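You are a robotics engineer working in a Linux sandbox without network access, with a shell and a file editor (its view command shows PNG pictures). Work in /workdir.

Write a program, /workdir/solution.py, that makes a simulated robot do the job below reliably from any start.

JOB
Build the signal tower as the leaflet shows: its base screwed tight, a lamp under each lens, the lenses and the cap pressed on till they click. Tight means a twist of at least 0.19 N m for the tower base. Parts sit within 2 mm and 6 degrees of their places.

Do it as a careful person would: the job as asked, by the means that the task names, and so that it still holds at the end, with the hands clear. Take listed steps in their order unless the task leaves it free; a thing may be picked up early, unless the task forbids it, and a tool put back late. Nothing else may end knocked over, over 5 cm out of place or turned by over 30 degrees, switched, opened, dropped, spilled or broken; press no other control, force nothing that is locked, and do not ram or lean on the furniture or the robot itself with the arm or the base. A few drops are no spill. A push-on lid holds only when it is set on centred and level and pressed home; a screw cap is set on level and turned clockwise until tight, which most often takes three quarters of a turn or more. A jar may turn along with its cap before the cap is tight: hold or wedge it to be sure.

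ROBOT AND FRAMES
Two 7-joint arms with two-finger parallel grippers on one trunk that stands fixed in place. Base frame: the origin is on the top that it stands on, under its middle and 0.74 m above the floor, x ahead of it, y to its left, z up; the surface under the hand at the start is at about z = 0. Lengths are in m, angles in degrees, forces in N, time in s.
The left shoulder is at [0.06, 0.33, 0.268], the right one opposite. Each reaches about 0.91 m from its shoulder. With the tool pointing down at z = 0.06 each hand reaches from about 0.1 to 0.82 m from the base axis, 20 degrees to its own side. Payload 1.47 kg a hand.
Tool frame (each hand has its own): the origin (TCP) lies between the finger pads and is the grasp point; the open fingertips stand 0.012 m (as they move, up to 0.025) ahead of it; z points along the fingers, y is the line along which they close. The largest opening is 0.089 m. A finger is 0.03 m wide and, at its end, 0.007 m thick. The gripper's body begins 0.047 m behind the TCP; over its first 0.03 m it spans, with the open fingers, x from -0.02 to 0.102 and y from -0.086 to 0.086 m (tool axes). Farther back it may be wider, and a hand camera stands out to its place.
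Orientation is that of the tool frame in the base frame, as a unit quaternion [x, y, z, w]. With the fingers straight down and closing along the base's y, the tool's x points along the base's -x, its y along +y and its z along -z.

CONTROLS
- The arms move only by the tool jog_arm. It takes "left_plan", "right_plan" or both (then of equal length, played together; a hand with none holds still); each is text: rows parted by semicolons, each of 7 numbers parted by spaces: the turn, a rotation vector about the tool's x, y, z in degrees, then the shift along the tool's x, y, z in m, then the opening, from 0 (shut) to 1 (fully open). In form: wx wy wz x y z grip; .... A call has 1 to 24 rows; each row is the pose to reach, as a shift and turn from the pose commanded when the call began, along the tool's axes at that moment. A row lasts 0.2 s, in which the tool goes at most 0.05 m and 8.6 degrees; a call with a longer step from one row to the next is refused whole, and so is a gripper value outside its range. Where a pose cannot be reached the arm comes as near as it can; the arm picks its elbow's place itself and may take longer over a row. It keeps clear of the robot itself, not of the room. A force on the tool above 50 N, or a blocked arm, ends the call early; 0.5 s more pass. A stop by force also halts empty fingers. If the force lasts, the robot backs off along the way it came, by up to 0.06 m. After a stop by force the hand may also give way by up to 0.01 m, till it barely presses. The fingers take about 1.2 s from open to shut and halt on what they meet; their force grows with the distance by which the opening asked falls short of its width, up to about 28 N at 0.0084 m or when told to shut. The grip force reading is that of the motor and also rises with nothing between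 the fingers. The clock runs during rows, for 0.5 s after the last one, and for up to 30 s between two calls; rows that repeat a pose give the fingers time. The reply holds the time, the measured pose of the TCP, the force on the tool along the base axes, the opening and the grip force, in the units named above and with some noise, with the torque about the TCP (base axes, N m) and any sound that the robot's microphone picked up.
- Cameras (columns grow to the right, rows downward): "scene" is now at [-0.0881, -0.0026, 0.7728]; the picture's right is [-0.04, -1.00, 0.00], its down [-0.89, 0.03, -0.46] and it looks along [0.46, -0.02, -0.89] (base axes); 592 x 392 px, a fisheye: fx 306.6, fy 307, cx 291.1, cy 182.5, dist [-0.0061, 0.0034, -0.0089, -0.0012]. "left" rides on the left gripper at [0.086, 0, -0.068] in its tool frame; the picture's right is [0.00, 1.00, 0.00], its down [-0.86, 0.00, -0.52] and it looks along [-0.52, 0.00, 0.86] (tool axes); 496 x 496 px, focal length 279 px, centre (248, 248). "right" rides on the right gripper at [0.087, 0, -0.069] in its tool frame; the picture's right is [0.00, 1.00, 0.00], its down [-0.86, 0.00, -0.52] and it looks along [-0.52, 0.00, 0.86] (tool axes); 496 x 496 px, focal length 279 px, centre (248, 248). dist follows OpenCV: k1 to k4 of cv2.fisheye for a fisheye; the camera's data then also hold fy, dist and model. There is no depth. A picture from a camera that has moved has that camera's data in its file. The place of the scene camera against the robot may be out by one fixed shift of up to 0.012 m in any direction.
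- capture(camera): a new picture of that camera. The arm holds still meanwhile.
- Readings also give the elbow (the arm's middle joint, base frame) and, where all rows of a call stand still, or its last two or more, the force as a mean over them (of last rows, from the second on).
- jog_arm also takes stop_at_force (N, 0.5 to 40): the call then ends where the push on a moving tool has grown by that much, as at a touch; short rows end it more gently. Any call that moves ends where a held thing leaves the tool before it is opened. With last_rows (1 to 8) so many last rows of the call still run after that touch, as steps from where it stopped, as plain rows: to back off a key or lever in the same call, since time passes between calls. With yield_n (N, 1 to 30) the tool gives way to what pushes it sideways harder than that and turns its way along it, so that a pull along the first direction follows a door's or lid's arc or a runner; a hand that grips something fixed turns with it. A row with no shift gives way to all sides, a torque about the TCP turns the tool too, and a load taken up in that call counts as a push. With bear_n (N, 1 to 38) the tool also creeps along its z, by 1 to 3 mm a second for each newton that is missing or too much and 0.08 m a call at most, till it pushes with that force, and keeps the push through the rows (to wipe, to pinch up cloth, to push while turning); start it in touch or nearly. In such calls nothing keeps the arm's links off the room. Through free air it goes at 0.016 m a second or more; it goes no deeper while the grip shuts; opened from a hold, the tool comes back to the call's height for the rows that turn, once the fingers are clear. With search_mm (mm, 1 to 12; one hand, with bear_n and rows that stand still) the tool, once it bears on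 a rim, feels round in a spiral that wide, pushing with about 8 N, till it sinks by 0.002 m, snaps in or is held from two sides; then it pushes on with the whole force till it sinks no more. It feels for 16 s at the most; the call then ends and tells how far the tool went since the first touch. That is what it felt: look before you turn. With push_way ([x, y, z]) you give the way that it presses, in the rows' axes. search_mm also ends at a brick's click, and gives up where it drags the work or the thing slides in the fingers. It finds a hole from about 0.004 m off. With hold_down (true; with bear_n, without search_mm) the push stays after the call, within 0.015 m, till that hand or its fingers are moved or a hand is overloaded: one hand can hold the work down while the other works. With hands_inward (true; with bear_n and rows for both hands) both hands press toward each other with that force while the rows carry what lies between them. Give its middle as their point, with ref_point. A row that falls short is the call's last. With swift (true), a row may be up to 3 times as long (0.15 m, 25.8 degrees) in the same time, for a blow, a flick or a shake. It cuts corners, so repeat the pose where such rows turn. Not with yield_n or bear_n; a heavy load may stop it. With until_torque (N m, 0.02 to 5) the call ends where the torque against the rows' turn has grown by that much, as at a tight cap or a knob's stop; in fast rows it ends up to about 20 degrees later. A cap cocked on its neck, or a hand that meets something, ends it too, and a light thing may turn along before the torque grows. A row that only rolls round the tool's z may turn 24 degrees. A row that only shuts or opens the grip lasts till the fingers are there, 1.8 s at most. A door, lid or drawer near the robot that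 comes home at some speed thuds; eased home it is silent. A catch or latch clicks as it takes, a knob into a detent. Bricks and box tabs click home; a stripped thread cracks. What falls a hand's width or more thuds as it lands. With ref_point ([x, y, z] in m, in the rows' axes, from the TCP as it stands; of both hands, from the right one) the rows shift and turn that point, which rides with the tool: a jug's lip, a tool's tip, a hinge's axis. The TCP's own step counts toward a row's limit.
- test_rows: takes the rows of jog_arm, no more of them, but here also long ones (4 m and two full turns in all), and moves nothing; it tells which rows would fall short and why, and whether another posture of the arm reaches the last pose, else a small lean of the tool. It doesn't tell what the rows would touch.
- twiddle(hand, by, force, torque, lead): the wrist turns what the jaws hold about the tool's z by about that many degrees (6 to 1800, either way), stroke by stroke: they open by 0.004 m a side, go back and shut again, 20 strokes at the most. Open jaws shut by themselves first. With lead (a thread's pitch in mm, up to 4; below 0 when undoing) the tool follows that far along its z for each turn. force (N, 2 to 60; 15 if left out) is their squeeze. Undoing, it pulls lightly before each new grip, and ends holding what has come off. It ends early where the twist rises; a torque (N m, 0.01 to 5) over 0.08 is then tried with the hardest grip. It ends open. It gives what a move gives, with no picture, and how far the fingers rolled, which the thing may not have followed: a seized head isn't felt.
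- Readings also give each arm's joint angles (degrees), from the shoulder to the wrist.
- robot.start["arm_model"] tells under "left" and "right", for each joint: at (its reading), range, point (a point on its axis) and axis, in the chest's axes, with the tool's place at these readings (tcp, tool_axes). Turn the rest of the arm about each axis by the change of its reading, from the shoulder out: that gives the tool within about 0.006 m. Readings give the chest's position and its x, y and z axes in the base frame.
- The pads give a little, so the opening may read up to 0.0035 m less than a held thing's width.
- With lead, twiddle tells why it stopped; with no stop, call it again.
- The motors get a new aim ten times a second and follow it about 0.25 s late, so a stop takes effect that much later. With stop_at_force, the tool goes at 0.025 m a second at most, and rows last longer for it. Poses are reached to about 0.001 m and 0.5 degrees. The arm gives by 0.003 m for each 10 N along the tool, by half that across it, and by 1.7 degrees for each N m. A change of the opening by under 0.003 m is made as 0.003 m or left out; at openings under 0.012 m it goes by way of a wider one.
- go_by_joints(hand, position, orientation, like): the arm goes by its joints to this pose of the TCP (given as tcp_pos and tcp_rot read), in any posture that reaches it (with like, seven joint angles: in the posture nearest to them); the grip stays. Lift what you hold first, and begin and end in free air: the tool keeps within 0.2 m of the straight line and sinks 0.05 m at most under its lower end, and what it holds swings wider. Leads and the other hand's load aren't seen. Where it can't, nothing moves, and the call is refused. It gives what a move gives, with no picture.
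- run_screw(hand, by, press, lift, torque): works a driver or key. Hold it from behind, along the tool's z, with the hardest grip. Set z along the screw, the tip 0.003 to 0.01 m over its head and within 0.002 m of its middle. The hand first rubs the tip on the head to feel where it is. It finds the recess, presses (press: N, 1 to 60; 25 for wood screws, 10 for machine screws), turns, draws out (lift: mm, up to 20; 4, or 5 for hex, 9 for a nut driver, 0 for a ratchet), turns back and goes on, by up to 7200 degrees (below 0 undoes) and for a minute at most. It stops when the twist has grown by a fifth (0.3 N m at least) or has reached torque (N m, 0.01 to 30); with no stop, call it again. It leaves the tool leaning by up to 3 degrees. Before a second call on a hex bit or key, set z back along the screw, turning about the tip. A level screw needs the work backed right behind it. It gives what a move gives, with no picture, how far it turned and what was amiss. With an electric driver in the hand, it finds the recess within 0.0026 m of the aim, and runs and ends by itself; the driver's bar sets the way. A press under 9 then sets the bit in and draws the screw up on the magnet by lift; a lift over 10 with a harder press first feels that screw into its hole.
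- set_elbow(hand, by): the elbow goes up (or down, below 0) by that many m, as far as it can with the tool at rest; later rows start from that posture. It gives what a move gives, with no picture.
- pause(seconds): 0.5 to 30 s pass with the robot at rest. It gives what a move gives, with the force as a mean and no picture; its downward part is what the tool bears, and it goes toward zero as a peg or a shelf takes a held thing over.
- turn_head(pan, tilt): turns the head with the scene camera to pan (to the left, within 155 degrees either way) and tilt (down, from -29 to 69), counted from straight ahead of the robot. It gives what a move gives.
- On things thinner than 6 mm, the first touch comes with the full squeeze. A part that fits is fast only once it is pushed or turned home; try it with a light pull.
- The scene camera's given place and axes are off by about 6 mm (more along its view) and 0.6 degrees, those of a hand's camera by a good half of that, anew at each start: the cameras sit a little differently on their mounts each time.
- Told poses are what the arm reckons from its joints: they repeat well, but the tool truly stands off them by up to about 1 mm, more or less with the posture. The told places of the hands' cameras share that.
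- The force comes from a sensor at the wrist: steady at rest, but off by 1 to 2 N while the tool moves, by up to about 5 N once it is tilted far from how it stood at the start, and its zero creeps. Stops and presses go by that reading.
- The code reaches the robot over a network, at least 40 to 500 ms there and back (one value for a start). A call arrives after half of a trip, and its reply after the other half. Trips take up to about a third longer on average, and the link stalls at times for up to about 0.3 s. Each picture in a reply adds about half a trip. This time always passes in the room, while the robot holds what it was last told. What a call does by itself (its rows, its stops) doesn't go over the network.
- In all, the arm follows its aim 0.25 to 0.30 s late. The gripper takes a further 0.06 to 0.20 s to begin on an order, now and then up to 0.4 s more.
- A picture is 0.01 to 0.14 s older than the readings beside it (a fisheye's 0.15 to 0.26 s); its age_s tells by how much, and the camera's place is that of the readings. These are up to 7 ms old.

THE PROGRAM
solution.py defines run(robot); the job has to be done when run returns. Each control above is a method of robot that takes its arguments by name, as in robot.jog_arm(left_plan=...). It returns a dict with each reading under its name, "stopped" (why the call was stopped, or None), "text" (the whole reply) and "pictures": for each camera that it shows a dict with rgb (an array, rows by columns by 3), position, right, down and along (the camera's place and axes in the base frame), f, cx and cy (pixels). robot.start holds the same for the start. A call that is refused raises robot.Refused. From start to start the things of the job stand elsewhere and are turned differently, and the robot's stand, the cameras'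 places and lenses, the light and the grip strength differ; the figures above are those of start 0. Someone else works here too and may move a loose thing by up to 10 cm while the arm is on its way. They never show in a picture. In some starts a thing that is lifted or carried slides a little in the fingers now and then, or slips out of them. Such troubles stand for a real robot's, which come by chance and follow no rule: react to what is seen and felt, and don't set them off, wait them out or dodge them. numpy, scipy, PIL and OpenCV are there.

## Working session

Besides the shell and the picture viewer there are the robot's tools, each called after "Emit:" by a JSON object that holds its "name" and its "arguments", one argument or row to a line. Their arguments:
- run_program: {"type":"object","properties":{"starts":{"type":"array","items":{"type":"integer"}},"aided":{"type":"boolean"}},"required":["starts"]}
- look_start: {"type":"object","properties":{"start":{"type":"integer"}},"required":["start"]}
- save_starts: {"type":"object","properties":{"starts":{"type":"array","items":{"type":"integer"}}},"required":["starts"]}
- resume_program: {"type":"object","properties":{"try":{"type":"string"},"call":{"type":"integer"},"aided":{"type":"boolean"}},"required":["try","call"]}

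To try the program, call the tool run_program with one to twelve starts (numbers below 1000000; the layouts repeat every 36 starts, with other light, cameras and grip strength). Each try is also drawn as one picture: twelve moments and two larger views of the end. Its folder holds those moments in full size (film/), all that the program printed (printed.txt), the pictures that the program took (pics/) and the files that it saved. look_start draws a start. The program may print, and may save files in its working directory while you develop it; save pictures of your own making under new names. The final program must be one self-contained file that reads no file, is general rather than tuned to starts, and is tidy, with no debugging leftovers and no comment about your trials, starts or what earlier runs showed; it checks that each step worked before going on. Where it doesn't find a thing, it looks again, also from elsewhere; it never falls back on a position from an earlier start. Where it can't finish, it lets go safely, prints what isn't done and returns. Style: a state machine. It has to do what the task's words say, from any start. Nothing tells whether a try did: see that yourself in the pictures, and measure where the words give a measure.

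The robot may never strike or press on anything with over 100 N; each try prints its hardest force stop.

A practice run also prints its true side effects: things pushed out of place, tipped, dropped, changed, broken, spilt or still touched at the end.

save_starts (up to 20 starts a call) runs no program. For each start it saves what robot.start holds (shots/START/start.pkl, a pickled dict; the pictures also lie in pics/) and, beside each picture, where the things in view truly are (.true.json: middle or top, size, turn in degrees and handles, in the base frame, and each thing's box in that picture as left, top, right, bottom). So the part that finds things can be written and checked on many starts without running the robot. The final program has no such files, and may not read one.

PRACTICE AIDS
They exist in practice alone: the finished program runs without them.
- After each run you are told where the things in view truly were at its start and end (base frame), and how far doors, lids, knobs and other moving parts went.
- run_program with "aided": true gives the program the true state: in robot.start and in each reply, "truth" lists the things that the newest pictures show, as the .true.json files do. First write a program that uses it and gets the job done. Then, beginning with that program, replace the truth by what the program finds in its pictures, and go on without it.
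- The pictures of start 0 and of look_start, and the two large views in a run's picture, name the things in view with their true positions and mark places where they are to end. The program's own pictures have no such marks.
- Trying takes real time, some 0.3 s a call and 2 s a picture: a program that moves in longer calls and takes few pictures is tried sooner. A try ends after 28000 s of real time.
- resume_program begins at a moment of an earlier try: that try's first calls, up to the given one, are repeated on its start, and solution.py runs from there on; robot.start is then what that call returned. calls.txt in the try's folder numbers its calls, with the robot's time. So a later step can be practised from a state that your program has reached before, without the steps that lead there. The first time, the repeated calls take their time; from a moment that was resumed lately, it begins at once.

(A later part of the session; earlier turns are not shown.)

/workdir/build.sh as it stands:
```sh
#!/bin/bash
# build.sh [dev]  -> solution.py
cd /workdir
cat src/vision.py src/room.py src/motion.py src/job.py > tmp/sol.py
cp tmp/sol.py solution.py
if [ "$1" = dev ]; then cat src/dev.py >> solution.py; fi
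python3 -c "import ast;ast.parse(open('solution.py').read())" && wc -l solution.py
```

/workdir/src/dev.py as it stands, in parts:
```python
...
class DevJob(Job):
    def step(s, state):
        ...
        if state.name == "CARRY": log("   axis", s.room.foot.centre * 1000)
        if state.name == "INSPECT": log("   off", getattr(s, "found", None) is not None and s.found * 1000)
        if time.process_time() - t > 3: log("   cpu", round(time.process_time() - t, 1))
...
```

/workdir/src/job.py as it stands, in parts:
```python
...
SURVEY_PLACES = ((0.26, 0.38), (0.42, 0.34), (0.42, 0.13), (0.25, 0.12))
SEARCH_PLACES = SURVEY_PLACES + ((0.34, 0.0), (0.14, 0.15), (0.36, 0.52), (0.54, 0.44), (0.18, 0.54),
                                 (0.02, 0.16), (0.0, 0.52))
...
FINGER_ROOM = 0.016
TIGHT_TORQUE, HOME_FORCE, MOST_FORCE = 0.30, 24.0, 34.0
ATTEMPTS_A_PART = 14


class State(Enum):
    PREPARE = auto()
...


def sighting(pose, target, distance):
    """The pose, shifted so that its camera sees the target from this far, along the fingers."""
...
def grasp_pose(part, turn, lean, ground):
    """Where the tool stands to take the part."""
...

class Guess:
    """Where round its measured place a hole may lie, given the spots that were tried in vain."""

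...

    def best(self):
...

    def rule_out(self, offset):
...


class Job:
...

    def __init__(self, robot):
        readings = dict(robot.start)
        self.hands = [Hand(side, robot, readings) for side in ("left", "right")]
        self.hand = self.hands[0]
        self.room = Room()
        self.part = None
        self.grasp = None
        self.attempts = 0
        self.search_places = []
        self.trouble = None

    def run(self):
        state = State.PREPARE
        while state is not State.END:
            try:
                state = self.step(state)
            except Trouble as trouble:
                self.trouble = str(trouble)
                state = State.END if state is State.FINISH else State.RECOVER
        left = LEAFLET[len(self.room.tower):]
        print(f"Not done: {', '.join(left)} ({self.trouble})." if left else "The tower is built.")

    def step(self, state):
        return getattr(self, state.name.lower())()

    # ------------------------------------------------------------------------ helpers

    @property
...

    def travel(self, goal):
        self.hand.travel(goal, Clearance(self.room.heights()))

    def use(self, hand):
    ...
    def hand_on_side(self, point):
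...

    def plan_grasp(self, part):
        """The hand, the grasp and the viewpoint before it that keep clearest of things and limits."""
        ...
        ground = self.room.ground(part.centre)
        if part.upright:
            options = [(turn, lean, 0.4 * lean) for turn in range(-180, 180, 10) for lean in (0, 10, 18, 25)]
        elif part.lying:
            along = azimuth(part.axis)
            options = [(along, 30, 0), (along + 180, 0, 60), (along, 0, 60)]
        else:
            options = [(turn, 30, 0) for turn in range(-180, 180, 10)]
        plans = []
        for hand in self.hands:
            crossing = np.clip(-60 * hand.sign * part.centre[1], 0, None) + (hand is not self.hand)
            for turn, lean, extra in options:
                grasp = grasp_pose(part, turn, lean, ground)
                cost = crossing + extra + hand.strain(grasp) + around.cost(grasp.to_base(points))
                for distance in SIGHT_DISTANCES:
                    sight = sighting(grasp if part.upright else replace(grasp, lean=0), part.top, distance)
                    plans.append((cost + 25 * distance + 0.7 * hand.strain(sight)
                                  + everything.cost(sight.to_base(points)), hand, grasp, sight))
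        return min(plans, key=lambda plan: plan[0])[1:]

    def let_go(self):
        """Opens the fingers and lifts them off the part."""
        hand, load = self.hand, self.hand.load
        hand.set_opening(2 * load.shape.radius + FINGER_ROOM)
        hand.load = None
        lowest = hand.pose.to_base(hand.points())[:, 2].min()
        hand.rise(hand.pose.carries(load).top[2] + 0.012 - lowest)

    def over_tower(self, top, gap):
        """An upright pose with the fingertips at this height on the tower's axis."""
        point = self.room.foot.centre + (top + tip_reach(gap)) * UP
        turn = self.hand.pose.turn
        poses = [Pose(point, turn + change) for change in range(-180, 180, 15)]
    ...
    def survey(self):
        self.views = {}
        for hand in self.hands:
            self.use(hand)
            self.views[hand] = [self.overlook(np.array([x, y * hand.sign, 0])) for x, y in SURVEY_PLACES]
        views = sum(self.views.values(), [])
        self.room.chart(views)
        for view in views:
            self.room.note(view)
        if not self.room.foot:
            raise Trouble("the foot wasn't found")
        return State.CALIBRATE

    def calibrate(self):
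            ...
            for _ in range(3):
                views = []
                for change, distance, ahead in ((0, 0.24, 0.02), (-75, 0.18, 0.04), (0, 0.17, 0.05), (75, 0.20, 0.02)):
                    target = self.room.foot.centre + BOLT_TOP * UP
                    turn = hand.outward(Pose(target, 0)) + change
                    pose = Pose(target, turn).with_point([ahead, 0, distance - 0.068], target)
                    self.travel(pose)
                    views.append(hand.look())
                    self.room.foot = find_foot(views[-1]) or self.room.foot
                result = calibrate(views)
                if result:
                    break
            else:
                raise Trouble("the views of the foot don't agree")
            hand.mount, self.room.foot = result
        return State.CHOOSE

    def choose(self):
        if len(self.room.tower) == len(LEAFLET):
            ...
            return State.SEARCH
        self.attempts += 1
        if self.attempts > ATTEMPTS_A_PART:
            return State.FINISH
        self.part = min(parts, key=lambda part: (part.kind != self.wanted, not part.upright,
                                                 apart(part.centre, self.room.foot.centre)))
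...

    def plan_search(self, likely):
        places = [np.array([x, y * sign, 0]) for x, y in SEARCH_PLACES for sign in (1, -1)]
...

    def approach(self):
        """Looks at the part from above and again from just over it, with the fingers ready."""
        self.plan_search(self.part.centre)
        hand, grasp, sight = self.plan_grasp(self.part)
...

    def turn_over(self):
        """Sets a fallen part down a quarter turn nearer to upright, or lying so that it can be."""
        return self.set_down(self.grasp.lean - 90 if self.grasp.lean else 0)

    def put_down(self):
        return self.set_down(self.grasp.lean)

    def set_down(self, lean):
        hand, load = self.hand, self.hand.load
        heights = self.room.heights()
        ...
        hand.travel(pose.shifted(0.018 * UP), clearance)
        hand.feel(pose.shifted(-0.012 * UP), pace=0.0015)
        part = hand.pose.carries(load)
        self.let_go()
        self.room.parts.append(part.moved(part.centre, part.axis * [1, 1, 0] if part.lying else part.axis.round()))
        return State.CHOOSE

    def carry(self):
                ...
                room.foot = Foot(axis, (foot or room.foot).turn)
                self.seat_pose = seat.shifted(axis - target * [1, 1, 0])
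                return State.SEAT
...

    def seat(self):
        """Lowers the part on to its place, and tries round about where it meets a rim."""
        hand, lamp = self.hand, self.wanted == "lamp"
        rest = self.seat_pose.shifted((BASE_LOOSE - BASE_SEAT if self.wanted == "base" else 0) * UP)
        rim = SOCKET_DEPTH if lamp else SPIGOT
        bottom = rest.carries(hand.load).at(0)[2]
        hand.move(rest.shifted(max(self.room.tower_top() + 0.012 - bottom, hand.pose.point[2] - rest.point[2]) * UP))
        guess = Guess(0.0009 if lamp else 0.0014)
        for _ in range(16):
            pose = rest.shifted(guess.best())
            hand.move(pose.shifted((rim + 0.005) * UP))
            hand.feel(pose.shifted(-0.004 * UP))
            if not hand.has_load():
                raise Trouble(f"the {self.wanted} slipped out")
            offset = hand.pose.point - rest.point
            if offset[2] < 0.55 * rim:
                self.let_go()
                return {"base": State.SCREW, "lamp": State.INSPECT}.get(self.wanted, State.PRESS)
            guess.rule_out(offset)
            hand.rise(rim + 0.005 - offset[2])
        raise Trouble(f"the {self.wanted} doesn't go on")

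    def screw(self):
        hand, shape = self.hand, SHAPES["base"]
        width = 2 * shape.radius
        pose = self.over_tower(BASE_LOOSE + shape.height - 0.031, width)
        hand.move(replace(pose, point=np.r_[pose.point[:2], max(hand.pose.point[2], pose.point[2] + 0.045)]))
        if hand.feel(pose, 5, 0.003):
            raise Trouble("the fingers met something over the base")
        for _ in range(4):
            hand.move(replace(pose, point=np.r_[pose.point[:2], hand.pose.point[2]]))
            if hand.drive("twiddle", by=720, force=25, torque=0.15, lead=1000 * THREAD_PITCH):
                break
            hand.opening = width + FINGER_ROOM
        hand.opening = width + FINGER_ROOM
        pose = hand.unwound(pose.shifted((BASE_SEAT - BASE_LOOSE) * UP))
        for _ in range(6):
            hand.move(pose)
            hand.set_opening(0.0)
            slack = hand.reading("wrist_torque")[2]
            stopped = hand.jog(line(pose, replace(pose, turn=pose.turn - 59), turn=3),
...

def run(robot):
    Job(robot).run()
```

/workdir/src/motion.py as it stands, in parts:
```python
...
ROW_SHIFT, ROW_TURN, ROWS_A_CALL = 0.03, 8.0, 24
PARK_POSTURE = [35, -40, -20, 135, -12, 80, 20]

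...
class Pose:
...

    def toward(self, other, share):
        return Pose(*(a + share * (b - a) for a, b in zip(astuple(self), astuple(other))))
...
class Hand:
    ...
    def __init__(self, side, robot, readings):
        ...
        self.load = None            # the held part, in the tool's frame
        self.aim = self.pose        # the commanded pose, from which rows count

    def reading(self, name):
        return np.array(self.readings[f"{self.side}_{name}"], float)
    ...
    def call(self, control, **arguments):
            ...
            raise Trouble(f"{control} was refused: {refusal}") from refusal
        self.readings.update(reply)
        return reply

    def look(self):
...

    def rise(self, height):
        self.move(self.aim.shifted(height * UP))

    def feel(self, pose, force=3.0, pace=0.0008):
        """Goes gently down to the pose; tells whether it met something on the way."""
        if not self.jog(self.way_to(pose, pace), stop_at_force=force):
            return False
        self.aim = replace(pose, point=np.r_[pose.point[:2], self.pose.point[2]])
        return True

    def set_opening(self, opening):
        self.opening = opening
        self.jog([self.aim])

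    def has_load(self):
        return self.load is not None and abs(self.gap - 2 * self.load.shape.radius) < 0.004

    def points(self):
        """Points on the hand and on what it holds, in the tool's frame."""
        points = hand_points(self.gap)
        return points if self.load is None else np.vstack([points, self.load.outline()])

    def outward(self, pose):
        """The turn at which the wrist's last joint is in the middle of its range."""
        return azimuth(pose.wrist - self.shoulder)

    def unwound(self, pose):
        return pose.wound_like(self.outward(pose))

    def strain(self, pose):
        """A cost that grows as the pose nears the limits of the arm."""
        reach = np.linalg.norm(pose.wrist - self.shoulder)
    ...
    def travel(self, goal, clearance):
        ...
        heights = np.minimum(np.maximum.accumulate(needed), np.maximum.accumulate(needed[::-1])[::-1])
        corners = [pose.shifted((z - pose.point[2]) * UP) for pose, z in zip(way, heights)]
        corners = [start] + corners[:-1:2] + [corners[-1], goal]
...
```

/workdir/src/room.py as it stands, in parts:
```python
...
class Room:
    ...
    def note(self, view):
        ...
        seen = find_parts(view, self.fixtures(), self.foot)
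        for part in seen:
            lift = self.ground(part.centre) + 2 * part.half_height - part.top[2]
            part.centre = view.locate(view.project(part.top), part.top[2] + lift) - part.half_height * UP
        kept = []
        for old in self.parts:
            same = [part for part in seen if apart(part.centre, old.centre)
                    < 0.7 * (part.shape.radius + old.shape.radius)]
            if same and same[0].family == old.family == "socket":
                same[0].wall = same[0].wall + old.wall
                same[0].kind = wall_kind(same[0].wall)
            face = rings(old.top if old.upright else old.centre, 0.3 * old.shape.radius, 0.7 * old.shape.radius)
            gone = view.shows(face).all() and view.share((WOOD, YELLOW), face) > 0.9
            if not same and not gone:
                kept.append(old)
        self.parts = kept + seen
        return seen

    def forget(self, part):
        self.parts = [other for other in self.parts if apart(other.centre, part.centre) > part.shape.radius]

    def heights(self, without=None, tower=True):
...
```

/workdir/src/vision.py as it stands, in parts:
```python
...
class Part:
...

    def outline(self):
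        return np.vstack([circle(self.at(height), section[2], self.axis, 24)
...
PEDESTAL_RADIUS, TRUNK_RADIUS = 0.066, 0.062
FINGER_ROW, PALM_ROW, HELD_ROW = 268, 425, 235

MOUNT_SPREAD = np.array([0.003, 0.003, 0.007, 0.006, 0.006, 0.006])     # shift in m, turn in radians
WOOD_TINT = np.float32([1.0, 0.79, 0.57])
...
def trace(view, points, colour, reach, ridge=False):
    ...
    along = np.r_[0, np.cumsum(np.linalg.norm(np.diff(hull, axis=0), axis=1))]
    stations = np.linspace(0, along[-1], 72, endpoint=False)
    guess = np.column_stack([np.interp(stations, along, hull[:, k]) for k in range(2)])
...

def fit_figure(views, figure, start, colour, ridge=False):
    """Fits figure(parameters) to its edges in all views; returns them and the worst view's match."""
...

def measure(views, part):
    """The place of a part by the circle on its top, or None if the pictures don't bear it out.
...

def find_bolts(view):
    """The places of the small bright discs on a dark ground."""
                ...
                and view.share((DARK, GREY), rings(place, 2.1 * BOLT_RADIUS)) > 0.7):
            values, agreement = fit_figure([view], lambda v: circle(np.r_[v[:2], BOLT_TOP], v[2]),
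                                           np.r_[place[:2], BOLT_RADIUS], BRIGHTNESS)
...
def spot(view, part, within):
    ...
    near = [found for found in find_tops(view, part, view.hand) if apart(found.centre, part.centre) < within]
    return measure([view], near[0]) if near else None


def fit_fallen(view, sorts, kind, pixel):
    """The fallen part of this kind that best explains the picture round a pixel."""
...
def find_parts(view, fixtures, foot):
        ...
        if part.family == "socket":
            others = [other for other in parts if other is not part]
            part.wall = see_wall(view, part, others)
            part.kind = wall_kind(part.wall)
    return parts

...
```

Emit:
{"name": "resume_program", "arguments": {
  "try": "runs/018_start0",
  "call": 265,
  "aided": true
}}

```text
start 0: the program ran to its end; ended at 764 s after 85 calls; force stops 0; side effects: none; picture: runs/023_start0/film.png
truly, at the start (base frame, m): weighted tower foot middle [0.337, -0.044, 0.017], turned -162.0 degrees; plug-in lamp middle [0.237, 0.108, 0.02], turned -90.0 degrees; plug-in lamp middle [0.279, 0.094, 0.02], turned -110.0 degrees; plug-in lamp middle [0.421, 0.224, 0.02], turned 151.0 degrees; plug-in lamp middle [0.293, 0.216, 0.02], turned 57.0 degrees; tower base middle [0.233, 0.191, 0.024], turned -155.0 degrees; green lens middle [0.414, -0.286, 0.022], turned 57.0 degrees; blue lens middle [0.25, -0.229, 0.026], turned 90.0 degrees; orange lens middle [0.321, -0.251, 0.026], turned 10.0 degrees; red lens middle [0.25, -0.311, 0.026], turned 90.0 degrees; tower cap middle [0.344, 0.105, 0.016], turned -103.0 degrees; signal tower leaflet middle [0.564, -0.045, 0.133], turned -90.0 degrees; box of wood screws middle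 [0.733, 0.076, 0.17], turned -91.0 degrees; lamp tray middle [0.321, 0.15, 0.007], turned -90.0 degrees; lens tray middle [0.291, -0.27, 0.006], turned -90.0 degrees; box of terminals middle [0.748, -0.219, 0.215], turned -90.0 degrees
truly, at the end (base frame, m): weighted tower foot middle [0.336, -0.043, 0.017], turned -162.0 degrees; plug-in lamp middle [0.421, 0.224, 0.02], turned 151.0 degrees; tower base middle [0.336, -0.043, 0.04], turned 167.0 degrees; green lens middle [0.337, -0.043, 0.076], turned 115.0 degrees; blue lens middle [0.337, -0.043, 0.114], turned 159.0 degrees; orange lens middle [0.337, -0.043, 0.152], turned 19.0 degrees; red lens middle [0.25, -0.311, 0.026], turned 90.0 degrees; tower cap middle [0.343, 0.105, 0.016], turned -103.0 degrees; signal tower leaflet middle [0.564, -0.045, 0.133], turned -90.0 degrees; lamp tray middle [0.32, 0.15, 0.007], turned -90.0 degrees; orange work t-shirt middle [0.273, 0.469, 0.04], its own corners (two of the hem, then the upper outer ends) [[0.151, 0.472, 0.002], [0.282, 0.481, 0.002], [0.175, 0.356, 0.009], [0.187, 0.533, 0.001]], the middle of its top edge [0.388, 0.443, 0.005], 14% lying open; lens tray middle [0.291, -0.27, 0.006], turned -90.0 degrees; box of wood screws middle [0.733, 0.076, 0.17], turned -91.0 degrees; box of terminals middle [0.748, -0.219, 0.215], turned -90.0 degrees
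```

```bash
cd /workdir && cat $(ls -d runs/* | tail -1)/log.txt | sed -E "s/\('weig[^)]*\), //; s/\('towe[^)]*\), //; s/y30 //; s/aim \[[^]]*\] //; s/stopped in row.*/stop/; s/ T \[[^]]*\]//"; cat $(ls -d runs/* | tail -1)/printed.txt
```

```text
  press [336.  -44.  198.8] l-0.6 r-0.1 F [-0.8 -0.7 19.9] g0.0 
back [336.4 -43.6 199.6] l-0.1 r-0.1 F [0.1 0.1 0. ] g0.0 
    [('gree', [337, -43, 76], 0), ('blue', [337, -43, 114], 0), ('oran', [337, -43, 152], 0)]
tap 4 [336.3 -43.  198.7] l-0.1 r-0.1 F [ 0.  -0.1  1.1] g0.0 ['stop
 [336.2 -43.2 198.7] l-0.1 r-0.1 F [-0.3 -0.2  0.4] g0.0 
 [336.7 -43.4 208.9] l-0.1 r-0.1 F [-0.3 -0.1 -0.1] g0.0 
tap 15 [336.6 -43.3 198.7] l-0.1 r-0.1 F [-0.4 -0.1  0. ] g0.0 ['stop
 [336.7 -43.2 199. ] l-0.1 r-0.1 F [-0.1 -0.2  0.2] g0.0 
 [336.3 -43.6 209.4] l-0.1 r-0.1 F [-0.2 -0.1 -0.2] g0.0 
tap 4 [341.1 -43.4 198.8] l0.2 r0.1 F [-0.5 -0.3  0.7] g0.0 ['stop
 [341.  -43.5 198.8] l0.2 r0.1 F [-0.5 -0.4  0.5] g0.0 
 [340.2 -43.5 209. ] l0.2 r0.1 F [-0.2  0.2  0. ] g0.0 
tap 15 [341.3 -42.7 198.9] l-0.0 r0.1 F [-0.3 -0.1  0.3] g0.0 ['stop
 [341.2 -42.7 199.2] l-0.0 r0.1 F [ 0.  -0.2  0.2] g0.0 
 [341.  -43.  209.5] l-0.0 r0.1 F [-0.2 -0.2  0. ] g0.0 
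tap 4 [337.2 -39.1 198.8] l-0.0 r0.1 F [-0.5 -0.3  0.7] g0.0 ['stop
 [337.2 -39.2 198.8] l-0.0 r0.1 F [-0.5 -0.1  0.1] g0.0 
 [336.5 -39.6 209. ] l-0.0 r0.1 F [-0.3  0.  -0.1] g0.0 
tap 15 [337.4 -39.2 198.8] l-0.0 r0.1 F [-0.3 -0.3  0.5] g0.0 ['stop
 [336.6 -39.1 198.8] l-0.0 r0.1 F [-0.3 -0.2  0.2] g0.0 
 [336.  -39.6 208.8] l-0.0 r0.1 F [-0.1 -0.2  0. ] g0.0 
    [('gree', [337, -43, 76], 0), ('blue', [337, -43, 114], 0), ('oran', [337, -43, 152], 0)]
bear [336.8 -42.5 198.8] l0.2 r-0.3 F [-2.7 -2.6 11. ] g0.0 
 [336.3 -41.7 228.6] l0.2 r-0.3 F [-0.4 -0.1 -0.1] g0.0 
    [('gree', [337, -43, 76], 0), ('blue', [337, -43, 114], 0), ('oran', [337, -43, 152], 0)]
back [336.9 -43.1 198.8] l-0.0 r0.1 F [-0.3 -0.3  1. ] g0.0 
    [('gree', [337, -43, 76], 0), ('blue', [337, -43, 114], 0), ('oran', [337, -43, 152], 0)]
grip [336.7 -43.1 167.5] l-0.1 r0.1 F [ 0.  -0.2  0.5] g49.3 
twist [337.1 -42.9 167.6] y40 l-0.0 r0.1 F [-2.2 -1.8  7.2] g49.3 
twist [337.4 -42.5 167.6] y50 l-0.2 r-0.1 F [-1.2 -2.5  9.4] g49.3 
twist [336.7 -42.7 167.3] l-0.3 r0.1 F [-1.3 -0.9  9.2] g49.3 
twist [336.9 -43.  167.3] y10 l-0.4 r0.1 F [-0.2 -0.2  7.7] g49.3 
twist [336.9 -43.2 167.2] l-0.3 r0.1 F [-0.2 -0.6  8. ] g49.3 
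 [336.5 -43.3 216.8] l0.0 r0.0 F [-0.2 -0.3  0. ] g70.4 
    [('gree', [337, -43, 76], 0), ('blue', [337, -43, 114], 0), ('oran', [337, -43, 152], 0)]
```

```bash
cd /workdir
python3 - <<'EOF'
s=open('src/motion.py').read()
s=s.replace("PARK_POSTURE = [","SIDE_GIVE, PUSH_STEP = 0.00035, 0.0012       # m for each N from the side; m down\nPARK_POSTURE = [")
s=s.replace('''        self.aim = self.pose        # the commanded pose, from which rows count
''','''        self.aim = self.pose        # the commanded pose, from which rows count
        self.heard = []
''')
s=s.replace('''        self.readings.update(reply)
''','''        self.readings.update(reply)
        self.heard += [sound for sound in ("snap", "pop") if sound in str(reply.get("heard"))]
''')
s=s.replace('''    def rise(self, height):
        self.move(self.aim.shifted(height * UP))

    def feel(self, pose, force=3.0, pace=0.0008):
        """Goes gently down to the pose; tells whether it met something on the way."""
        if not self.jog(self.way_to(pose, pace), stop_at_force=force):
            return False
        self.aim = replace(pose, point=np.r_[pose.point[:2], self.pose.point[2]])
        return True
''','''    def rise(self, height):
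        self.move(self.aim.shifted(height * UP))

    def feel(self, z, force=3.0, pace=0.0008):
        """Goes gently down to this height; tells whether it met something on the way."""
        goal = self.aim.at_height(z)
        if not self.jog(self.way_to(goal, pace), stop_at_force=force):
            return False
        self.aim = goal.at_height(self.pose.point[2])
        return True

    def push(self, z, force):
        """Pushes down with this force, to this height at most, and eases off again.

        It gives way to the side all along, so a chamfer can guide it and the tower isn't levered.
        """
        zero = self.reading("ft_force")
        self.feel(z)
        for _ in range(40):
            felt = self.reading("ft_force") - zero
            if felt[2] > force or self.pose.point[2] < z + 0.001:
                break
            if self.jog([self.aim.shifted(np.r_[SIDE_GIVE * felt[:2], -PUSH_STEP])] * 3):
                break
        self.ease()

    def ease(self):
        """Takes the load off the arm by commanding the place where the tool really is."""
        goal = replace(self.aim, point=self.pose.point)
        self.jog(self.way_to(goal, 0.002) + [goal] * 2)
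''')
s=s.replace('''    def toward(self, other, share):''','''    def at_height(self, z):
        return replace(self, point=np.r_[self.point[:2], z])

    def toward(self, other, share):''')
s=s.replace("pose.shifted((z - pose.point[2]) * UP) for pose, z","pose.at_height(z) for pose, z")
open('src/motion.py','w').write(s)

s=open('src/vision.py').read()
s=s.replace('''def fit_fallen(''','''def triangulate(views, part, within):
    """Like spot, but from two views, which give the part's height too."""
    found = [spot(view, part, within) for view in views]
    if not all(found):
        return None
    height = part.shape.mark[0]
    pixels = [view.project(seen.at(height)) for view, seen in zip(views, found)]
    fit = least_squares(lambda point: np.concatenate([view.project(point) for view in views]) - np.ravel(pixels),
                        found[0].at(height), x_scale=0.001)
    return part.moved(part.centre + fit.x - part.at(height)) if np.abs(fit.fun).max() < 4 else None


def fit_fallen(''')
a=s.index('def measure(views'); b=s.index('def find_bolts')
s=s[:a]+'''def measure(view, part):
    """The part's place at its present height, by the circle on its top; None if that isn't seen."""
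    socket = part.family == "socket"
    values, agreement = fit_figure(view, lambda v: part.moved(part.centre + np.r_[v[:2], 0]).mark(v[2]),
                                   np.zeros(3), BRASS if socket else NEUTRALITY, ridge=socket)
    return part.moved(part.centre + np.r_[values[:2], 0]) if agreement > 0.35 and abs(values[2]) < 0.002 else None


'''+s[b:]
a=s.index('def fit_figure'); b=s.index('def measure(view')
s=s[:a]+'''def fit_figure(view, figure, start, colour, ridge=False):
    """Fits figure(parameters) to its edge; returns them and the share of the edge that agrees."""
    values = np.array(start, float)
    for reach in (5.0, 3.0, 2.0):
        edge = trace(view, figure(values), colour, reach, ridge)
        if len(edge[0]) < 15:
            return values, 0.0
        values = least_squares(lambda trial: misfit(view, figure(trial), edge), values, loss="cauchy",
                               f_scale=reach / 5, x_scale=0.001, max_nfev=20).x
    points = figure(values)
    return values, np.sum(np.abs(misfit(view, points, edge)) < 0.5 + 0.0003 * view.scale(points[0])) / STATIONS


'''+s[b:]
s=s.replace("stations = np.linspace(0, along[-1], 72, endpoint=False)","stations = np.linspace(0, along[-1], STATIONS, endpoint=False)")
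s=s.replace("FINGER_ROW, PALM_ROW, HELD_ROW = 268, 425, 235\n","FINGER_ROW, PALM_ROW, HELD_ROW = 268, 425, 235\nSTATIONS = 72               # at so many places an edge is traced\n")
s=s.replace("fit_figure([view], lambda","fit_figure(view, lambda").replace("measure([view], near[0])","measure(view, near[0])")
s=s.replace('''    def outline(self):''','''    def identify(self, wall):
        """Takes its kind from what was seen of its wall; its top stays where it is."""
        top = self.top
        self.wall, self.kind = wall, wall_kind(wall)
        self.centre = top - self.half_height * UP

    def outline(self):''')
s=s.replace('''            others = [other for other in parts if other is not part]
            part.wall = see_wall(view, part, others)
            part.kind = wall_kind(part.wall)
''','''            part.identify(see_wall(view, part, [other for other in parts if other is not part]))
''')
open('src/vision.py','w').write(s)

s=open('src/room.py').read()
a=s.index("        for part in seen:\n            lift"); b=s.index("    def forget")
s=s[:a]+'''        kept = []
        for old in self.parts:
            same = [part for part in seen if apart(part.centre, old.centre)
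                    < 0.7 * (part.shape.radius + old.shape.radius)]
            if same and same[0].family == old.family == "socket":
                same[0].identify(same[0].wall + old.wall)
            face = rings(old.top if old.upright else old.centre, 0.3 * old.shape.radius, 0.7 * old.shape.radius)
            gone = view.shows(face).all() and view.share((WOOD, YELLOW), face) > 0.9
            if not same and not gone:
                kept.append(old)
        for part in seen:
            top = self.ground(part.centre) + 2 * part.half_height
            part.centre = view.locate(view.project(part.top), top) - part.half_height * UP
        self.parts = kept + seen
        return seen

'''+s[b:]
open('src/room.py','w').write(s)
EOF
python3 - <<'EOF'
import pickle,glob
print(open('/workdir/runs/018_start0/calls.txt').read()[:600])
EOF
grep -rn "heard" runs/00*/*.txt runs/01[01]*/*.txt | head -5
```

```text
1 1.6 s jog_arm
2 5.5 s go_by_joints
3 7.2 s jog_arm
4 11.2 s go_by_joints
5 13.7 s jog_arm
6 14.1 s capture
7 17.2 s jog_arm
8 17.6 s capture
9 20.9 s jog_arm
10 21.2 s capture
11 24.4 s jog_arm
12 24.7 s capture
13 28.5 s jog_arm
14 31.0 s jog_arm
15 31.4 s capture
16 34.6 s jog_arm
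17 34.9 s capture
18 38.3 s jog_arm
19 38.7 s capture
20 41.9 s jog_arm
21 42.2 s capture
22 50.1 s jog_arm
23 50.5 s capture
24 54.5 s jog_arm
25 54.9 s capture
26 59.0 s jog_arm
27 59.3 s capture
28 63.4 s jog_arm
29 63.7 s capture
30 69.6 s jog_arm
31 74.5 s jog_arm
32 74.9 s capture
33 79.0 s jog_arm
34 79.4 
runs/009_start0/printed.txt:40: [0.3363, -0.043, 0.0901] [-8.2, -7.9, 19.3] 0.0499 ['heard: snap']
runs/011_start0/printed.txt:2:   search 8.2 [0.3358, -0.0435, 0.0901] [1.4, 3.6, -0.7] 0.0496 ['the right tool went since the first touch: [-0.0011, -0.0007, -0.0011]', 'heard: snap', 'stopped in row 3 (right hand): it sank and bears again, or is held from two sides; the commanded pose is now the measured one']
runs/011_start0/printed.txt:6:   search 7.9 [0.3274, -0.0611, 0.0754] [-4.2, -3.3, 6.4] 0.0493 ['the right tool went since the first touch: [-0.0099, -0.0187, -0.0155]', 'heard: snap', 'stops so far: 1, the hardest at 50 N', 'stopped in row 3 (right hand): the force on the tool passed its limit at 50 N (the readings are from after the stop); the commanded pose is now the measured one']
```

```bash
cd /workdir && python3 - <<'EOF'
s=open('src/motion.py').read()
s=s.replace('''        self.heard += [sound for sound in ("snap", "pop") if sound in str(reply.get("heard"))]
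''','''        self.heard += reply["text"].partition("heard:")[2].partition("\\n")[0]
''').replace("        self.heard = []\n","        self.heard = \"\"\n")
open('src/motion.py','w').write(s)

s=open('src/job.py').read()
s=s.replace("TIGHT_TORQUE, HOME_FORCE, MOST_FORCE = 0.30, 24.0, 34.0","TIGHT_TORQUE, SEAT_FORCE, CLICK_FORCES = 0.30, 8.0, (22.0, 28.0, 34.0)")
a=s.index("    def __init__(self, robot):"); b=s.index("    def step(self")
s=s[:a]+'''    def __init__(self, robot):
        readings = dict(robot.start)
        self.hands = [Hand(side, robot, readings) for side in ("left", "right")]
        self.hand = self.hands[0]
        self.room = Room()
        self.ready = False          # whether the table is surveyed and the cameras are calibrated
        self.part = None            # the part in work
        self.grasp = None           # the pose in which it is taken
        self.rest = None            # the pose in which it sits on the tower
        self.fastened = False
        self.attempts = 0
        self.search_places = []
        self.trouble = None
        self.doubts = []

    def run(self):
        state = State.PREPARE
        while state is not State.END:
            try:
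                state = self.step(state)
            except Trouble as trouble:
                self.trouble = str(trouble)
                state = State.END if state is State.FINISH else State.RECOVER
        left = LEAFLET[len(self.room.tower):]
        print(f"Not done: {', '.join(left)} ({self.trouble})." if left else "The tower is built.", *self.doubts)

'''+s[b:]
s=s.replace('''        self.views = {}
        for hand in self.hands:
            self.use(hand)
            self.views[hand] = [self.overlook(np.array([x, y * hand.sign, 0])) for x, y in SURVEY_PLACES]
        views = sum(self.views.values(), [])
        self.room.chart(views)
        for view in views:
            self.room.note(view)
        if not self.room.foot:
            raise Trouble("the foot wasn't found")
        return State.CALIBRATE
''','''        views = []
        for hand in self.hands:
            self.use(hand)
            views += [self.overlook(np.array([x, y * hand.sign, 0])) for x, y in SURVEY_PLACES]
        self.room.chart(views)
        for view in views:
            self.room.note(view)
        if not self.room.foot:
            self.find_foot(np.mean([view.origin for view in views], axis=0))
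        return State.CALIBRATE
''')
s=s.replace('''            hand.mount, self.room.foot = result
        return State.CHOOSE
''','''            hand.mount, self.room.foot = result
        self.ready = True
        return State.CHOOSE
''')
a=s.index("    def plan_search"); b=s.index("    def approach")
s=s[:a]+s[b:]
s=s.replace('''class Guess:''','''def places_round(likely):
    """Where to look for a thing: where it is likely to be, then ever farther from there."""
    places = [np.array([x, y * sign, 0]) for x, y in SEARCH_PLACES for sign in (1, -1)]
    return [likely * [1, 1, 0]] + sorted(places, key=lambda place: apart(place, likely))


class Guess:''')
s=s.replace("self.plan_search(self.part.centre)","self.search_places = places_round(self.part.centre)")
s=s.replace('''    def plan_grasp(self, part):''','''    def find_foot(self, likely):
        for place in places_round(likely):
            self.use(self.hand if abs(place[1]) < 0.2 else self.hand_on_side(place))
            view = self.overlook(place)
            self.room.note(view)
            if find_foot(view):
                return
        raise Trouble("the foot wasn't found")

    def plan_grasp(self, part):''')
a=s.index("        if part.upright:\n            close = hand.look()"); b=s.index("    def turn_over")
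s=s[:a]+'''        if part.upright:
            close = hand.look()
            found = triangulate([above, close], part, 0.012)
            if not found or abs(found.top[2] - part.top[2]) > 0.012:
                return State.CHOOSE
            part.centre = found.centre
            if part.family == "socket":
                part.identify(see_wall(close, part, []))
            if part.kind != self.wanted:
                return State.CHOOSE
            grasp = grasp_pose(part, grasp.turn, grasp.lean, part.at(0)[2])
        self.part, self.grasp = part, grasp
        return State.GRIP

    def grip(self):
        hand, part, grasp = self.hand, self.part, self.grasp
        hand.opening = 2 * part.shape.radius + FINGER_ROOM
        hand.move(grasp.at_height(hand.aim.point[2]))
        if hand.feel(grasp.point[2], 5, 0.003) and hand.pose.point[2] > grasp.point[2] + 0.004:
            raise Trouble(f"the fingers met something over the {part.kind}")
        hand.set_opening(0.0)
        hand.load = hand.pose.holds(part)
        hand.load.centre[1] = 0
        self.room.forget(part)
        if not hand.has_load():
            raise Trouble(f"the fingers missed the {part.kind}")
        hand.rise(0.02)
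        self.fastened, hand.heard = False, ""
        return State.CARRY if part.upright else State.TURN_OVER

'''+s[b:]
s=s.replace('''        """Sets a fallen part down a quarter turn nearer to upright, or lying so that it can be."""
        return self.set_down(self.grasp.lean - 90 if self.grasp.lean else 0)

    def put_down(self):
        return self.set_down(self.grasp.lean)
''','''        """Sets a fallen part down a quarter turn nearer to upright, or lying so that it can be."""
        self.set_down(self.grasp.lean - 90 if self.grasp.lean else 0)
        return State.CHOOSE

    def put_down(self):
        self.set_down(self.grasp.lean)
        return State.INSPECT
''')
s=s.replace("hand.feel(pose.shifted(-0.012 * UP), pace=0.0015)","hand.feel(pose.point[2] - 0.012, pace=0.0015)")
s=s.replace('''part.axis * [1, 1, 0] if part.lying else part.axis.round()))
        return State.CHOOSE
''','''part.axis * [1, 1, 0] if part.lying else part.axis.round()))
''')
s=s.replace("self.seat_pose = seat.shifted","self.rest = seat.shifted")
a=s.index("    def seat(self)"); b=s.index("def run(robot)")
s=s[:a]+'''    def seat(self):
        """Lowers the part on to its place, and tries round about where it meets a rim."""
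        hand, kind = self.hand, self.wanted
        rest = self.rest.shifted((BASE_LOOSE - BASE_SEAT if kind == "base" else 0) * UP)
        rim = SOCKET_DEPTH if kind == "lamp" else SPIGOT
        bottom = rest.carries(hand.load).at(0)[2]
        hand.move(rest.shifted(max(self.room.tower_top() + 0.012 - bottom, hand.aim.point[2] - rest.point[2]) * UP))
        guess = Guess(0.0015)
        for _ in range(10):
            hand.move(rest.shifted(guess.best() + (rim + 0.005) * UP))
            hand.push(rest.point[2] - 0.006, SEAT_FORCE)
            if not hand.has_load():
                raise Trouble(f"the {kind} slipped out")
            offset = hand.pose.point - rest.point
            if offset[2] < 0.55 * rim:
                self.let_go()
                self.fastened = kind == "lamp"
                return {"base": State.SCREW, "lamp": State.INSPECT}.get(kind, State.PRESS)
            guess.rule_out(offset)
            hand.rise(rim + 0.005 - offset[2])
        raise Trouble(f"the {kind} doesn't go on")

    def screw(self):
        """Runs the base down its thread, then tightens it while bearing down on the foot."""
        hand, shape = self.hand, SHAPES["base"]
        width = 2 * shape.radius
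        pose = self.over_tower(BASE_LOOSE + shape.height - 0.031, width)
        hand.opening = width + FINGER_ROOM
        hand.move(pose.at_height(max(hand.aim.point[2], pose.point[2] + 0.045)))
        if hand.feel(pose.point[2], 5, 0.003):
            raise Trouble("the fingers met something over the base")
        for _ in range(3):
            if hand.drive("twiddle", by=1320, force=25, torque=0.15, lead=1000 * THREAD_PITCH):
                break
            hand.move(pose.at_height(hand.pose.point[2]))
        pose = hand.unwound(pose.shifted((BASE_SEAT - BASE_LOOSE) * UP))
        for _ in range(6):
            hand.move(pose)
            hand.set_opening(0.0)
            slack = hand.reading("wrist_torque")[2]
            stopped = hand.jog(line(pose, replace(pose, turn=pose.turn - 59), turn=3),
                               bear_n=12, until_torque=TIGHT_TORQUE)
            hand.aim = hand.pose
            twist = hand.reading("wrist_torque")[2] - slack
            hand.set_opening(width + FINGER_ROOM)
            if stopped and abs(twist) > 0.22:
                self.fastened = True
                hand.reset_posture()
                return State.INSPECT
        raise Trouble("the base doesn't come tight")

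    def press(self):
        """Presses on the part's top with the shut fingers till it clicks."""
        hand = self.hand
        pose = self.over_tower(self.room.on_tower(self.room.tower + [self.wanted]).top[2], 0.0)
        hand.move(pose.at_height(max(hand.aim.point[2], pose.point[2] + 0.022)))
        hand.set_opening(0.0)
        for force in CLICK_FORCES:
            hand.move(pose.shifted(0.008 * UP))
            hand.push(pose.point[2] - 0.005, force)
            hand.rise(0.008)
            if "snap" in hand.heard:
                break
        else:
            self.doubts.append(f"No click was heard from the {self.wanted}.")
        self.fastened = True
        return State.INSPECT

    def inspect(self):
        """Looks at the tower's top from above and from aslant, and goes on from what stands there."""
        hand, room = self.hand, self.room
        stages = [LEAFLET[:count] for count in range(len(room.tower) + 1, 0, -1)]
        goal = room.on_tower(stages[0])
        pose = self.over_tower(goal.top[2] + 0.045, FULL_GAP)
        hand.opening = 0.075
        views = []
        for sight in (pose, sighting(pose, goal.top, 0.13)):
            self.travel(sight)
            views.append(hand.look())
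        for stage in stages:
            goal = room.on_tower(stage)
            found = triangulate(views, goal, 0.015)
            if found:
                break
        else:
            was = room.foot.centre
            self.find_foot(was)
            if apart(was, room.foot.centre) > 0.005:
                return State.INSPECT
            if room.tower:
                raise Trouble("the tower's top doesn't look as it should")
            return State.CHOOSE
        if len(stage) <= len(room.tower):
            room.tower = list(stage)
            return State.CHOOSE
        self.offset = found.centre - goal.centre
        centred, high = apart(found.centre, goal.centre) < 0.003, found.centre[2] - goal.centre[2]
        if centred and high < 0.003 and (self.fastened or goal.kind == "lamp"):
            room.tower.append(goal.kind)
            self.attempts, self.fastened = 0, False
            return State.CHOOSE
        self.count_attempt()
        if centred and goal.kind == "base" and high < BASE_LOOSE - BASE_SEAT + 0.003:
            return State.SCREW
        if centred and high < 0.003:
            return State.PRESS
        self.part, self.grasp = found, grasp_pose(found, pose.turn, 0, 0)
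        self.travel(pose)
        return State.GRIP

    def recover(self):
        """Gets the hand free after a trouble."""
        hand = self.hand
        self.count_attempt()
        hand.ease()
        if hand.has_load():
            hand.rise(0.035)
            return State.PUT_DOWN
        if hand.load is not None:
            self.search_places = places_round(hand.pose.point)
            hand.load = None
            hand.set_opening(hand.gap + FINGER_ROOM)
        hand.reset_posture()
        return State.INSPECT if self.ready else State.PREPARE

    def finish(self):
        """Sets down what is still held and takes the hand away."""
        hand = self.hand
        if hand.has_load():
            hand.ease()
            hand.rise(0.035)
            self.set_down(self.grasp.lean)
        hand.load = None
        self.travel(hand.parking)
        if any("pop" in hand.heard for hand in self.hands):
            self.doubts.append("A lens was heard to come loose.")
        return State.END


'''+s[b:]
s=s.replace('''        self.attempts += 1
        if self.attempts > ATTEMPTS_A_PART:
            return State.FINISH
''','''        self.count_attempt()
''')
s=s.replace('''    def travel(self, goal):''','''    def count_attempt(self):
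        self.attempts += 1
        if self.attempts > ATTEMPTS_A_PART:
            raise GivingUp

    def travel(self, goal):''')
s=s.replace('''                state = State.END if state is State.FINISH else State.RECOVER
''','''                state = State.END if state is State.FINISH else State.RECOVER
            except GivingUp:
                state = State.FINISH
''')
s=s.replace('''class State(Enum):''','''class GivingUp(Exception):
    """A part has been tried often enough."""


class State(Enum):''')
s=s.replace("ATTEMPTS_A_PART = 14","ATTEMPTS_A_PART = 20")
open('src/job.py','w').write(s)
s=open('src/dev.py').read()
s=s.replace('getattr(s, "found", None) is not None and s.found * 1000)','getattr(s, "offset", np.zeros(3)) * 1000, "->", nxt.name)')
open('src/dev.py','w').write(s)
EOF
./build.sh dev
```

```text
1637 solution.py
```

Emit:
{"name": "run_program", "arguments": {
  "starts": [1,3,5],
  "aided": true
}}

```text
start 1: the program ran to its end; ended at 751 s after 403 calls; force stops 0; side effects: none; picture: runs/024_start1/film.png
truly, at the start (base frame, m): weighted tower foot middle [0.222, -0.068, 0.017], turned 62.0 degrees; plug-in lamp middle [0.208, 0.115, 0.02], turned -90.0 degrees; plug-in lamp middle [0.349, 0.108, 0.02], turned -90.0 degrees; plug-in lamp middle [0.405, 0.108, 0.02], turned -90.0 degrees; tower base middle [0.242, 0.175, 0.024], turned 7.0 degrees; green lens middle [0.332, -0.311, 0.026], turned 90.0 degrees; blue lens middle [0.25, -0.229, 0.026], turned 90.0 degrees; orange lens middle [0.431, -0.339, 0.022], turned -156.0 degrees; red lens middle [0.25, -0.311, 0.026], turned 90.0 degrees; tower cap middle [0.423, 0.265, 0.01], turned -104.0 degrees; signal tower leaflet middle [0.561, -0.06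, 0.133], turned -90.0 degrees; lamp tray middle [0.321, 0.15, 0.007], turned -90.0 degrees; box of wood screws middle [0.733, 0.076, 0.17], turned -91.0 degrees; box of terminals middle [0.748, -0.219, 0.215], turned -90.0 degrees; lens tray middle [0.291, -0.27, 0.006], turned -90.0 degrees; box of terminals middle [0.748, -0.217, 0.165], turned -91.0 degrees
truly, at the end (base frame, m): weighted tower foot middle [0.221, -0.068, 0.017], turned 62.0 degrees; tower base middle [0.221, -0.068, 0.04], turned 16.0 degrees; green lens middle [0.221, -0.068, 0.076], turned 130.0 degrees; blue lens middle [0.221, -0.068, 0.114], turned 80.0 degrees; orange lens middle [0.221, -0.068, 0.152], turned -96.0 degrees; red lens middle [0.221, -0.068, 0.191], turned 110.0 degrees; tower cap middle [0.221, -0.068, 0.217], turned -103.0 degrees; orange work t-shirt middle [0.273, 0.469, 0.04], its own corners (two of the hem, then the upper outer ends) [[0.151, 0.472, 0.002], [0.282, 0.481, 0.002], [0.175, 0.356, 0.009], [0.187, 0.533, 0.001]], the middle of its top edge [0.388, 0.443, 0.005], 14% lying open; lens tray middle [0.291, -0.27, 0.006], turned -90.0 degrees; lamp tray middle [0.32, 0.152, 0.007], turned -90.0 degrees
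The tower is built.
calls 403 time 751.1

start 3: the program ran to its end; ended at 337 s after 159 calls; force stops 0; side effects: none; picture: runs/024_start3/film.png
truly, at the start (base frame, m): weighted tower foot middle [0.25, -0.013, 0.017], turned -98.0 degrees; plug-in lamp middle [0.383, 0.198, 0.02], turned -52.0 degrees; plug-in lamp middle [0.385, 0.243, 0.02], turned -101.0 degrees; plug-in lamp middle [0.26, 0.18, 0.02], turned 47.0 degrees; plug-in lamp middle [0.377, 0.297, 0.016], turned 133.0 degrees; tower base middle [0.266, 0.236, 0.024], turned 90.0 degrees; green lens middle [0.43, -0.251, 0.022], turned 86.0 degrees; blue lens middle [0.25, -0.179, 0.026], turned 90.0 degrees; orange lens middle [0.343, -0.265, 0.026], turned 163.0 degrees; red lens middle [0.25, -0.261, 0.026], turned 90.0 degrees; tower cap middle [0.306, 0.311, 0.01], turned 174.0 degrees; signal tower leaflet middle [0.569, -0.073, 0.133], turned -90.0 degrees; lamp tray middle [0.321, 0.2, 0.007], turned -90.0 degrees; lens tray middle [0.291, -0.22, 0.006], turned -90.0 degrees; box of terminals middle [0.748, -0.169, 0.215], turned -90.0 degrees; box of crimp lugs middle [0.738, -0.015, 0.2], turned -91.0 degrees
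truly, at the end (base frame, m): weighted tower foot middle [0.25, -0.013, 0.017], turned -98.0 degrees; plug-in lamp middle [0.383, 0.198, 0.02], turned -52.0 degrees; plug-in lamp middle [0.385, 0.243, 0.02], turned -101.0 degrees; plug-in lamp middle [0.26, 0.18, 0.02], turned 47.0 degrees; plug-in lamp middle [0.377, 0.297, 0.016], turned 133.0 degrees; tower base middle [0.25, -0.013, 0.04], turned 96.0 degrees; green lens middle [0.43, -0.251, 0.022], turned 86.0 degrees; blue lens middle [0.25, -0.179, 0.026], turned 90.0 degrees; orange lens middle [0.343, -0.265, 0.026], turned 163.0 degrees; red lens middle [0.25, -0.261, 0.026], turned 90.0 degrees; tower cap middle [0.306, 0.311, 0.01], turned 174.0 degrees; orange work t-shirt middle [0.273, 0.519, 0.04], its own corners (two of the hem, then the upper outer ends) [[0.151, 0.522, 0.002], [0.282, 0.531, 0.002], [0.175, 0.406, 0.009], [0.187, 0.583, 0.001]], the middle of its top edge [0.388, 0.493, 0.005], 14% lying open; lens tray middle [0.291, -0.22, 0.006], turned -90.0 degrees; lamp tray middle [0.321, 0.2, 0.007], turned -90.0 degrees
Not done: lamp, green, lamp, blue, lamp, orange, lamp, red, cap (None).
calls 159 time 337.1

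start 5: the program ran to its end; ended at 876 s after 436 calls; force stops 0; side effects: none; picture: runs/024_start5/film.png
truly, at the start (base frame, m): weighted tower foot middle [0.343, -0.016, 0.017], turned 141.0 degrees; plug-in lamp middle [0.209, 0.161, 0.02], turned 123.0 degrees; plug-in lamp middle [0.364, 0.227, 0.02], turned -35.0 degrees; plug-in lamp middle [0.426, 0.261, 0.02], turned 178.0 degrees; plug-in lamp middle [0.405, 0.158, 0.02], turned -90.0 degrees; tower base middle [0.238, 0.249, 0.024], turned -65.0 degrees; green lens middle [0.332, -0.261, 0.026], turned 90.0 degrees; blue lens middle [0.243, -0.196, 0.026], turned 0.0 degrees; orange lens middle [0.483, -0.275, 0.022], turned 103.0 degrees; red lens middle [0.235, -0.267, 0.026], turned -26.0 degrees; tower cap middle [0.405, 0.311, 0.01], turned 96.0 degrees; signal tower leaflet middle [0.57, 0.011, 0.133], turned -90.0 degrees; lamp tray middle [0.321, 0.2, 0.007], turned -90.0 degrees; box of wood screws middle [0.733, 0.126, 0.17], turned -91.0 degrees; lens tray middle [0.291, -0.22, 0.006], turned -90.0 degrees; box of terminals middle [0.748, 0.265, 0.165], turned -89.0 degrees
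truly, at the end (base frame, m): weighted tower foot middle [0.343, -0.016, 0.017], turned 141.0 degrees; tower base middle [0.343, -0.016, 0.04], turned -63.0 degrees; green lens middle [0.343, -0.016, 0.076], turned 110.0 degrees; blue lens middle [0.343, -0.016, 0.114], turned -20.0 degrees; orange lens middle [0.343, -0.016, 0.152], turned 132.0 degrees; red lens middle [0.343, -0.016, 0.191], turned -16.0 degrees; tower cap middle [0.405, 0.311, 0.01], turned 96.0 degrees; orange work t-shirt middle [0.273, 0.519, 0.04], its own corners (two of the hem, then the upper outer ends) [[0.151, 0.522, 0.002], [0.282, 0.531, 0.002], [0.175, 0.406, 0.009], [0.188, 0.583, 0.001]], the middle of its top edge [0.388, 0.493, 0.005], 14% lying open; lens tray middle [0.291, -0.22, 0.006], turned -90.0 degrees; lamp tray middle [0.321, 0.2, 0.007], turned -90.0 degrees
Not done: cap (None).
calls 436 time 875.5
```

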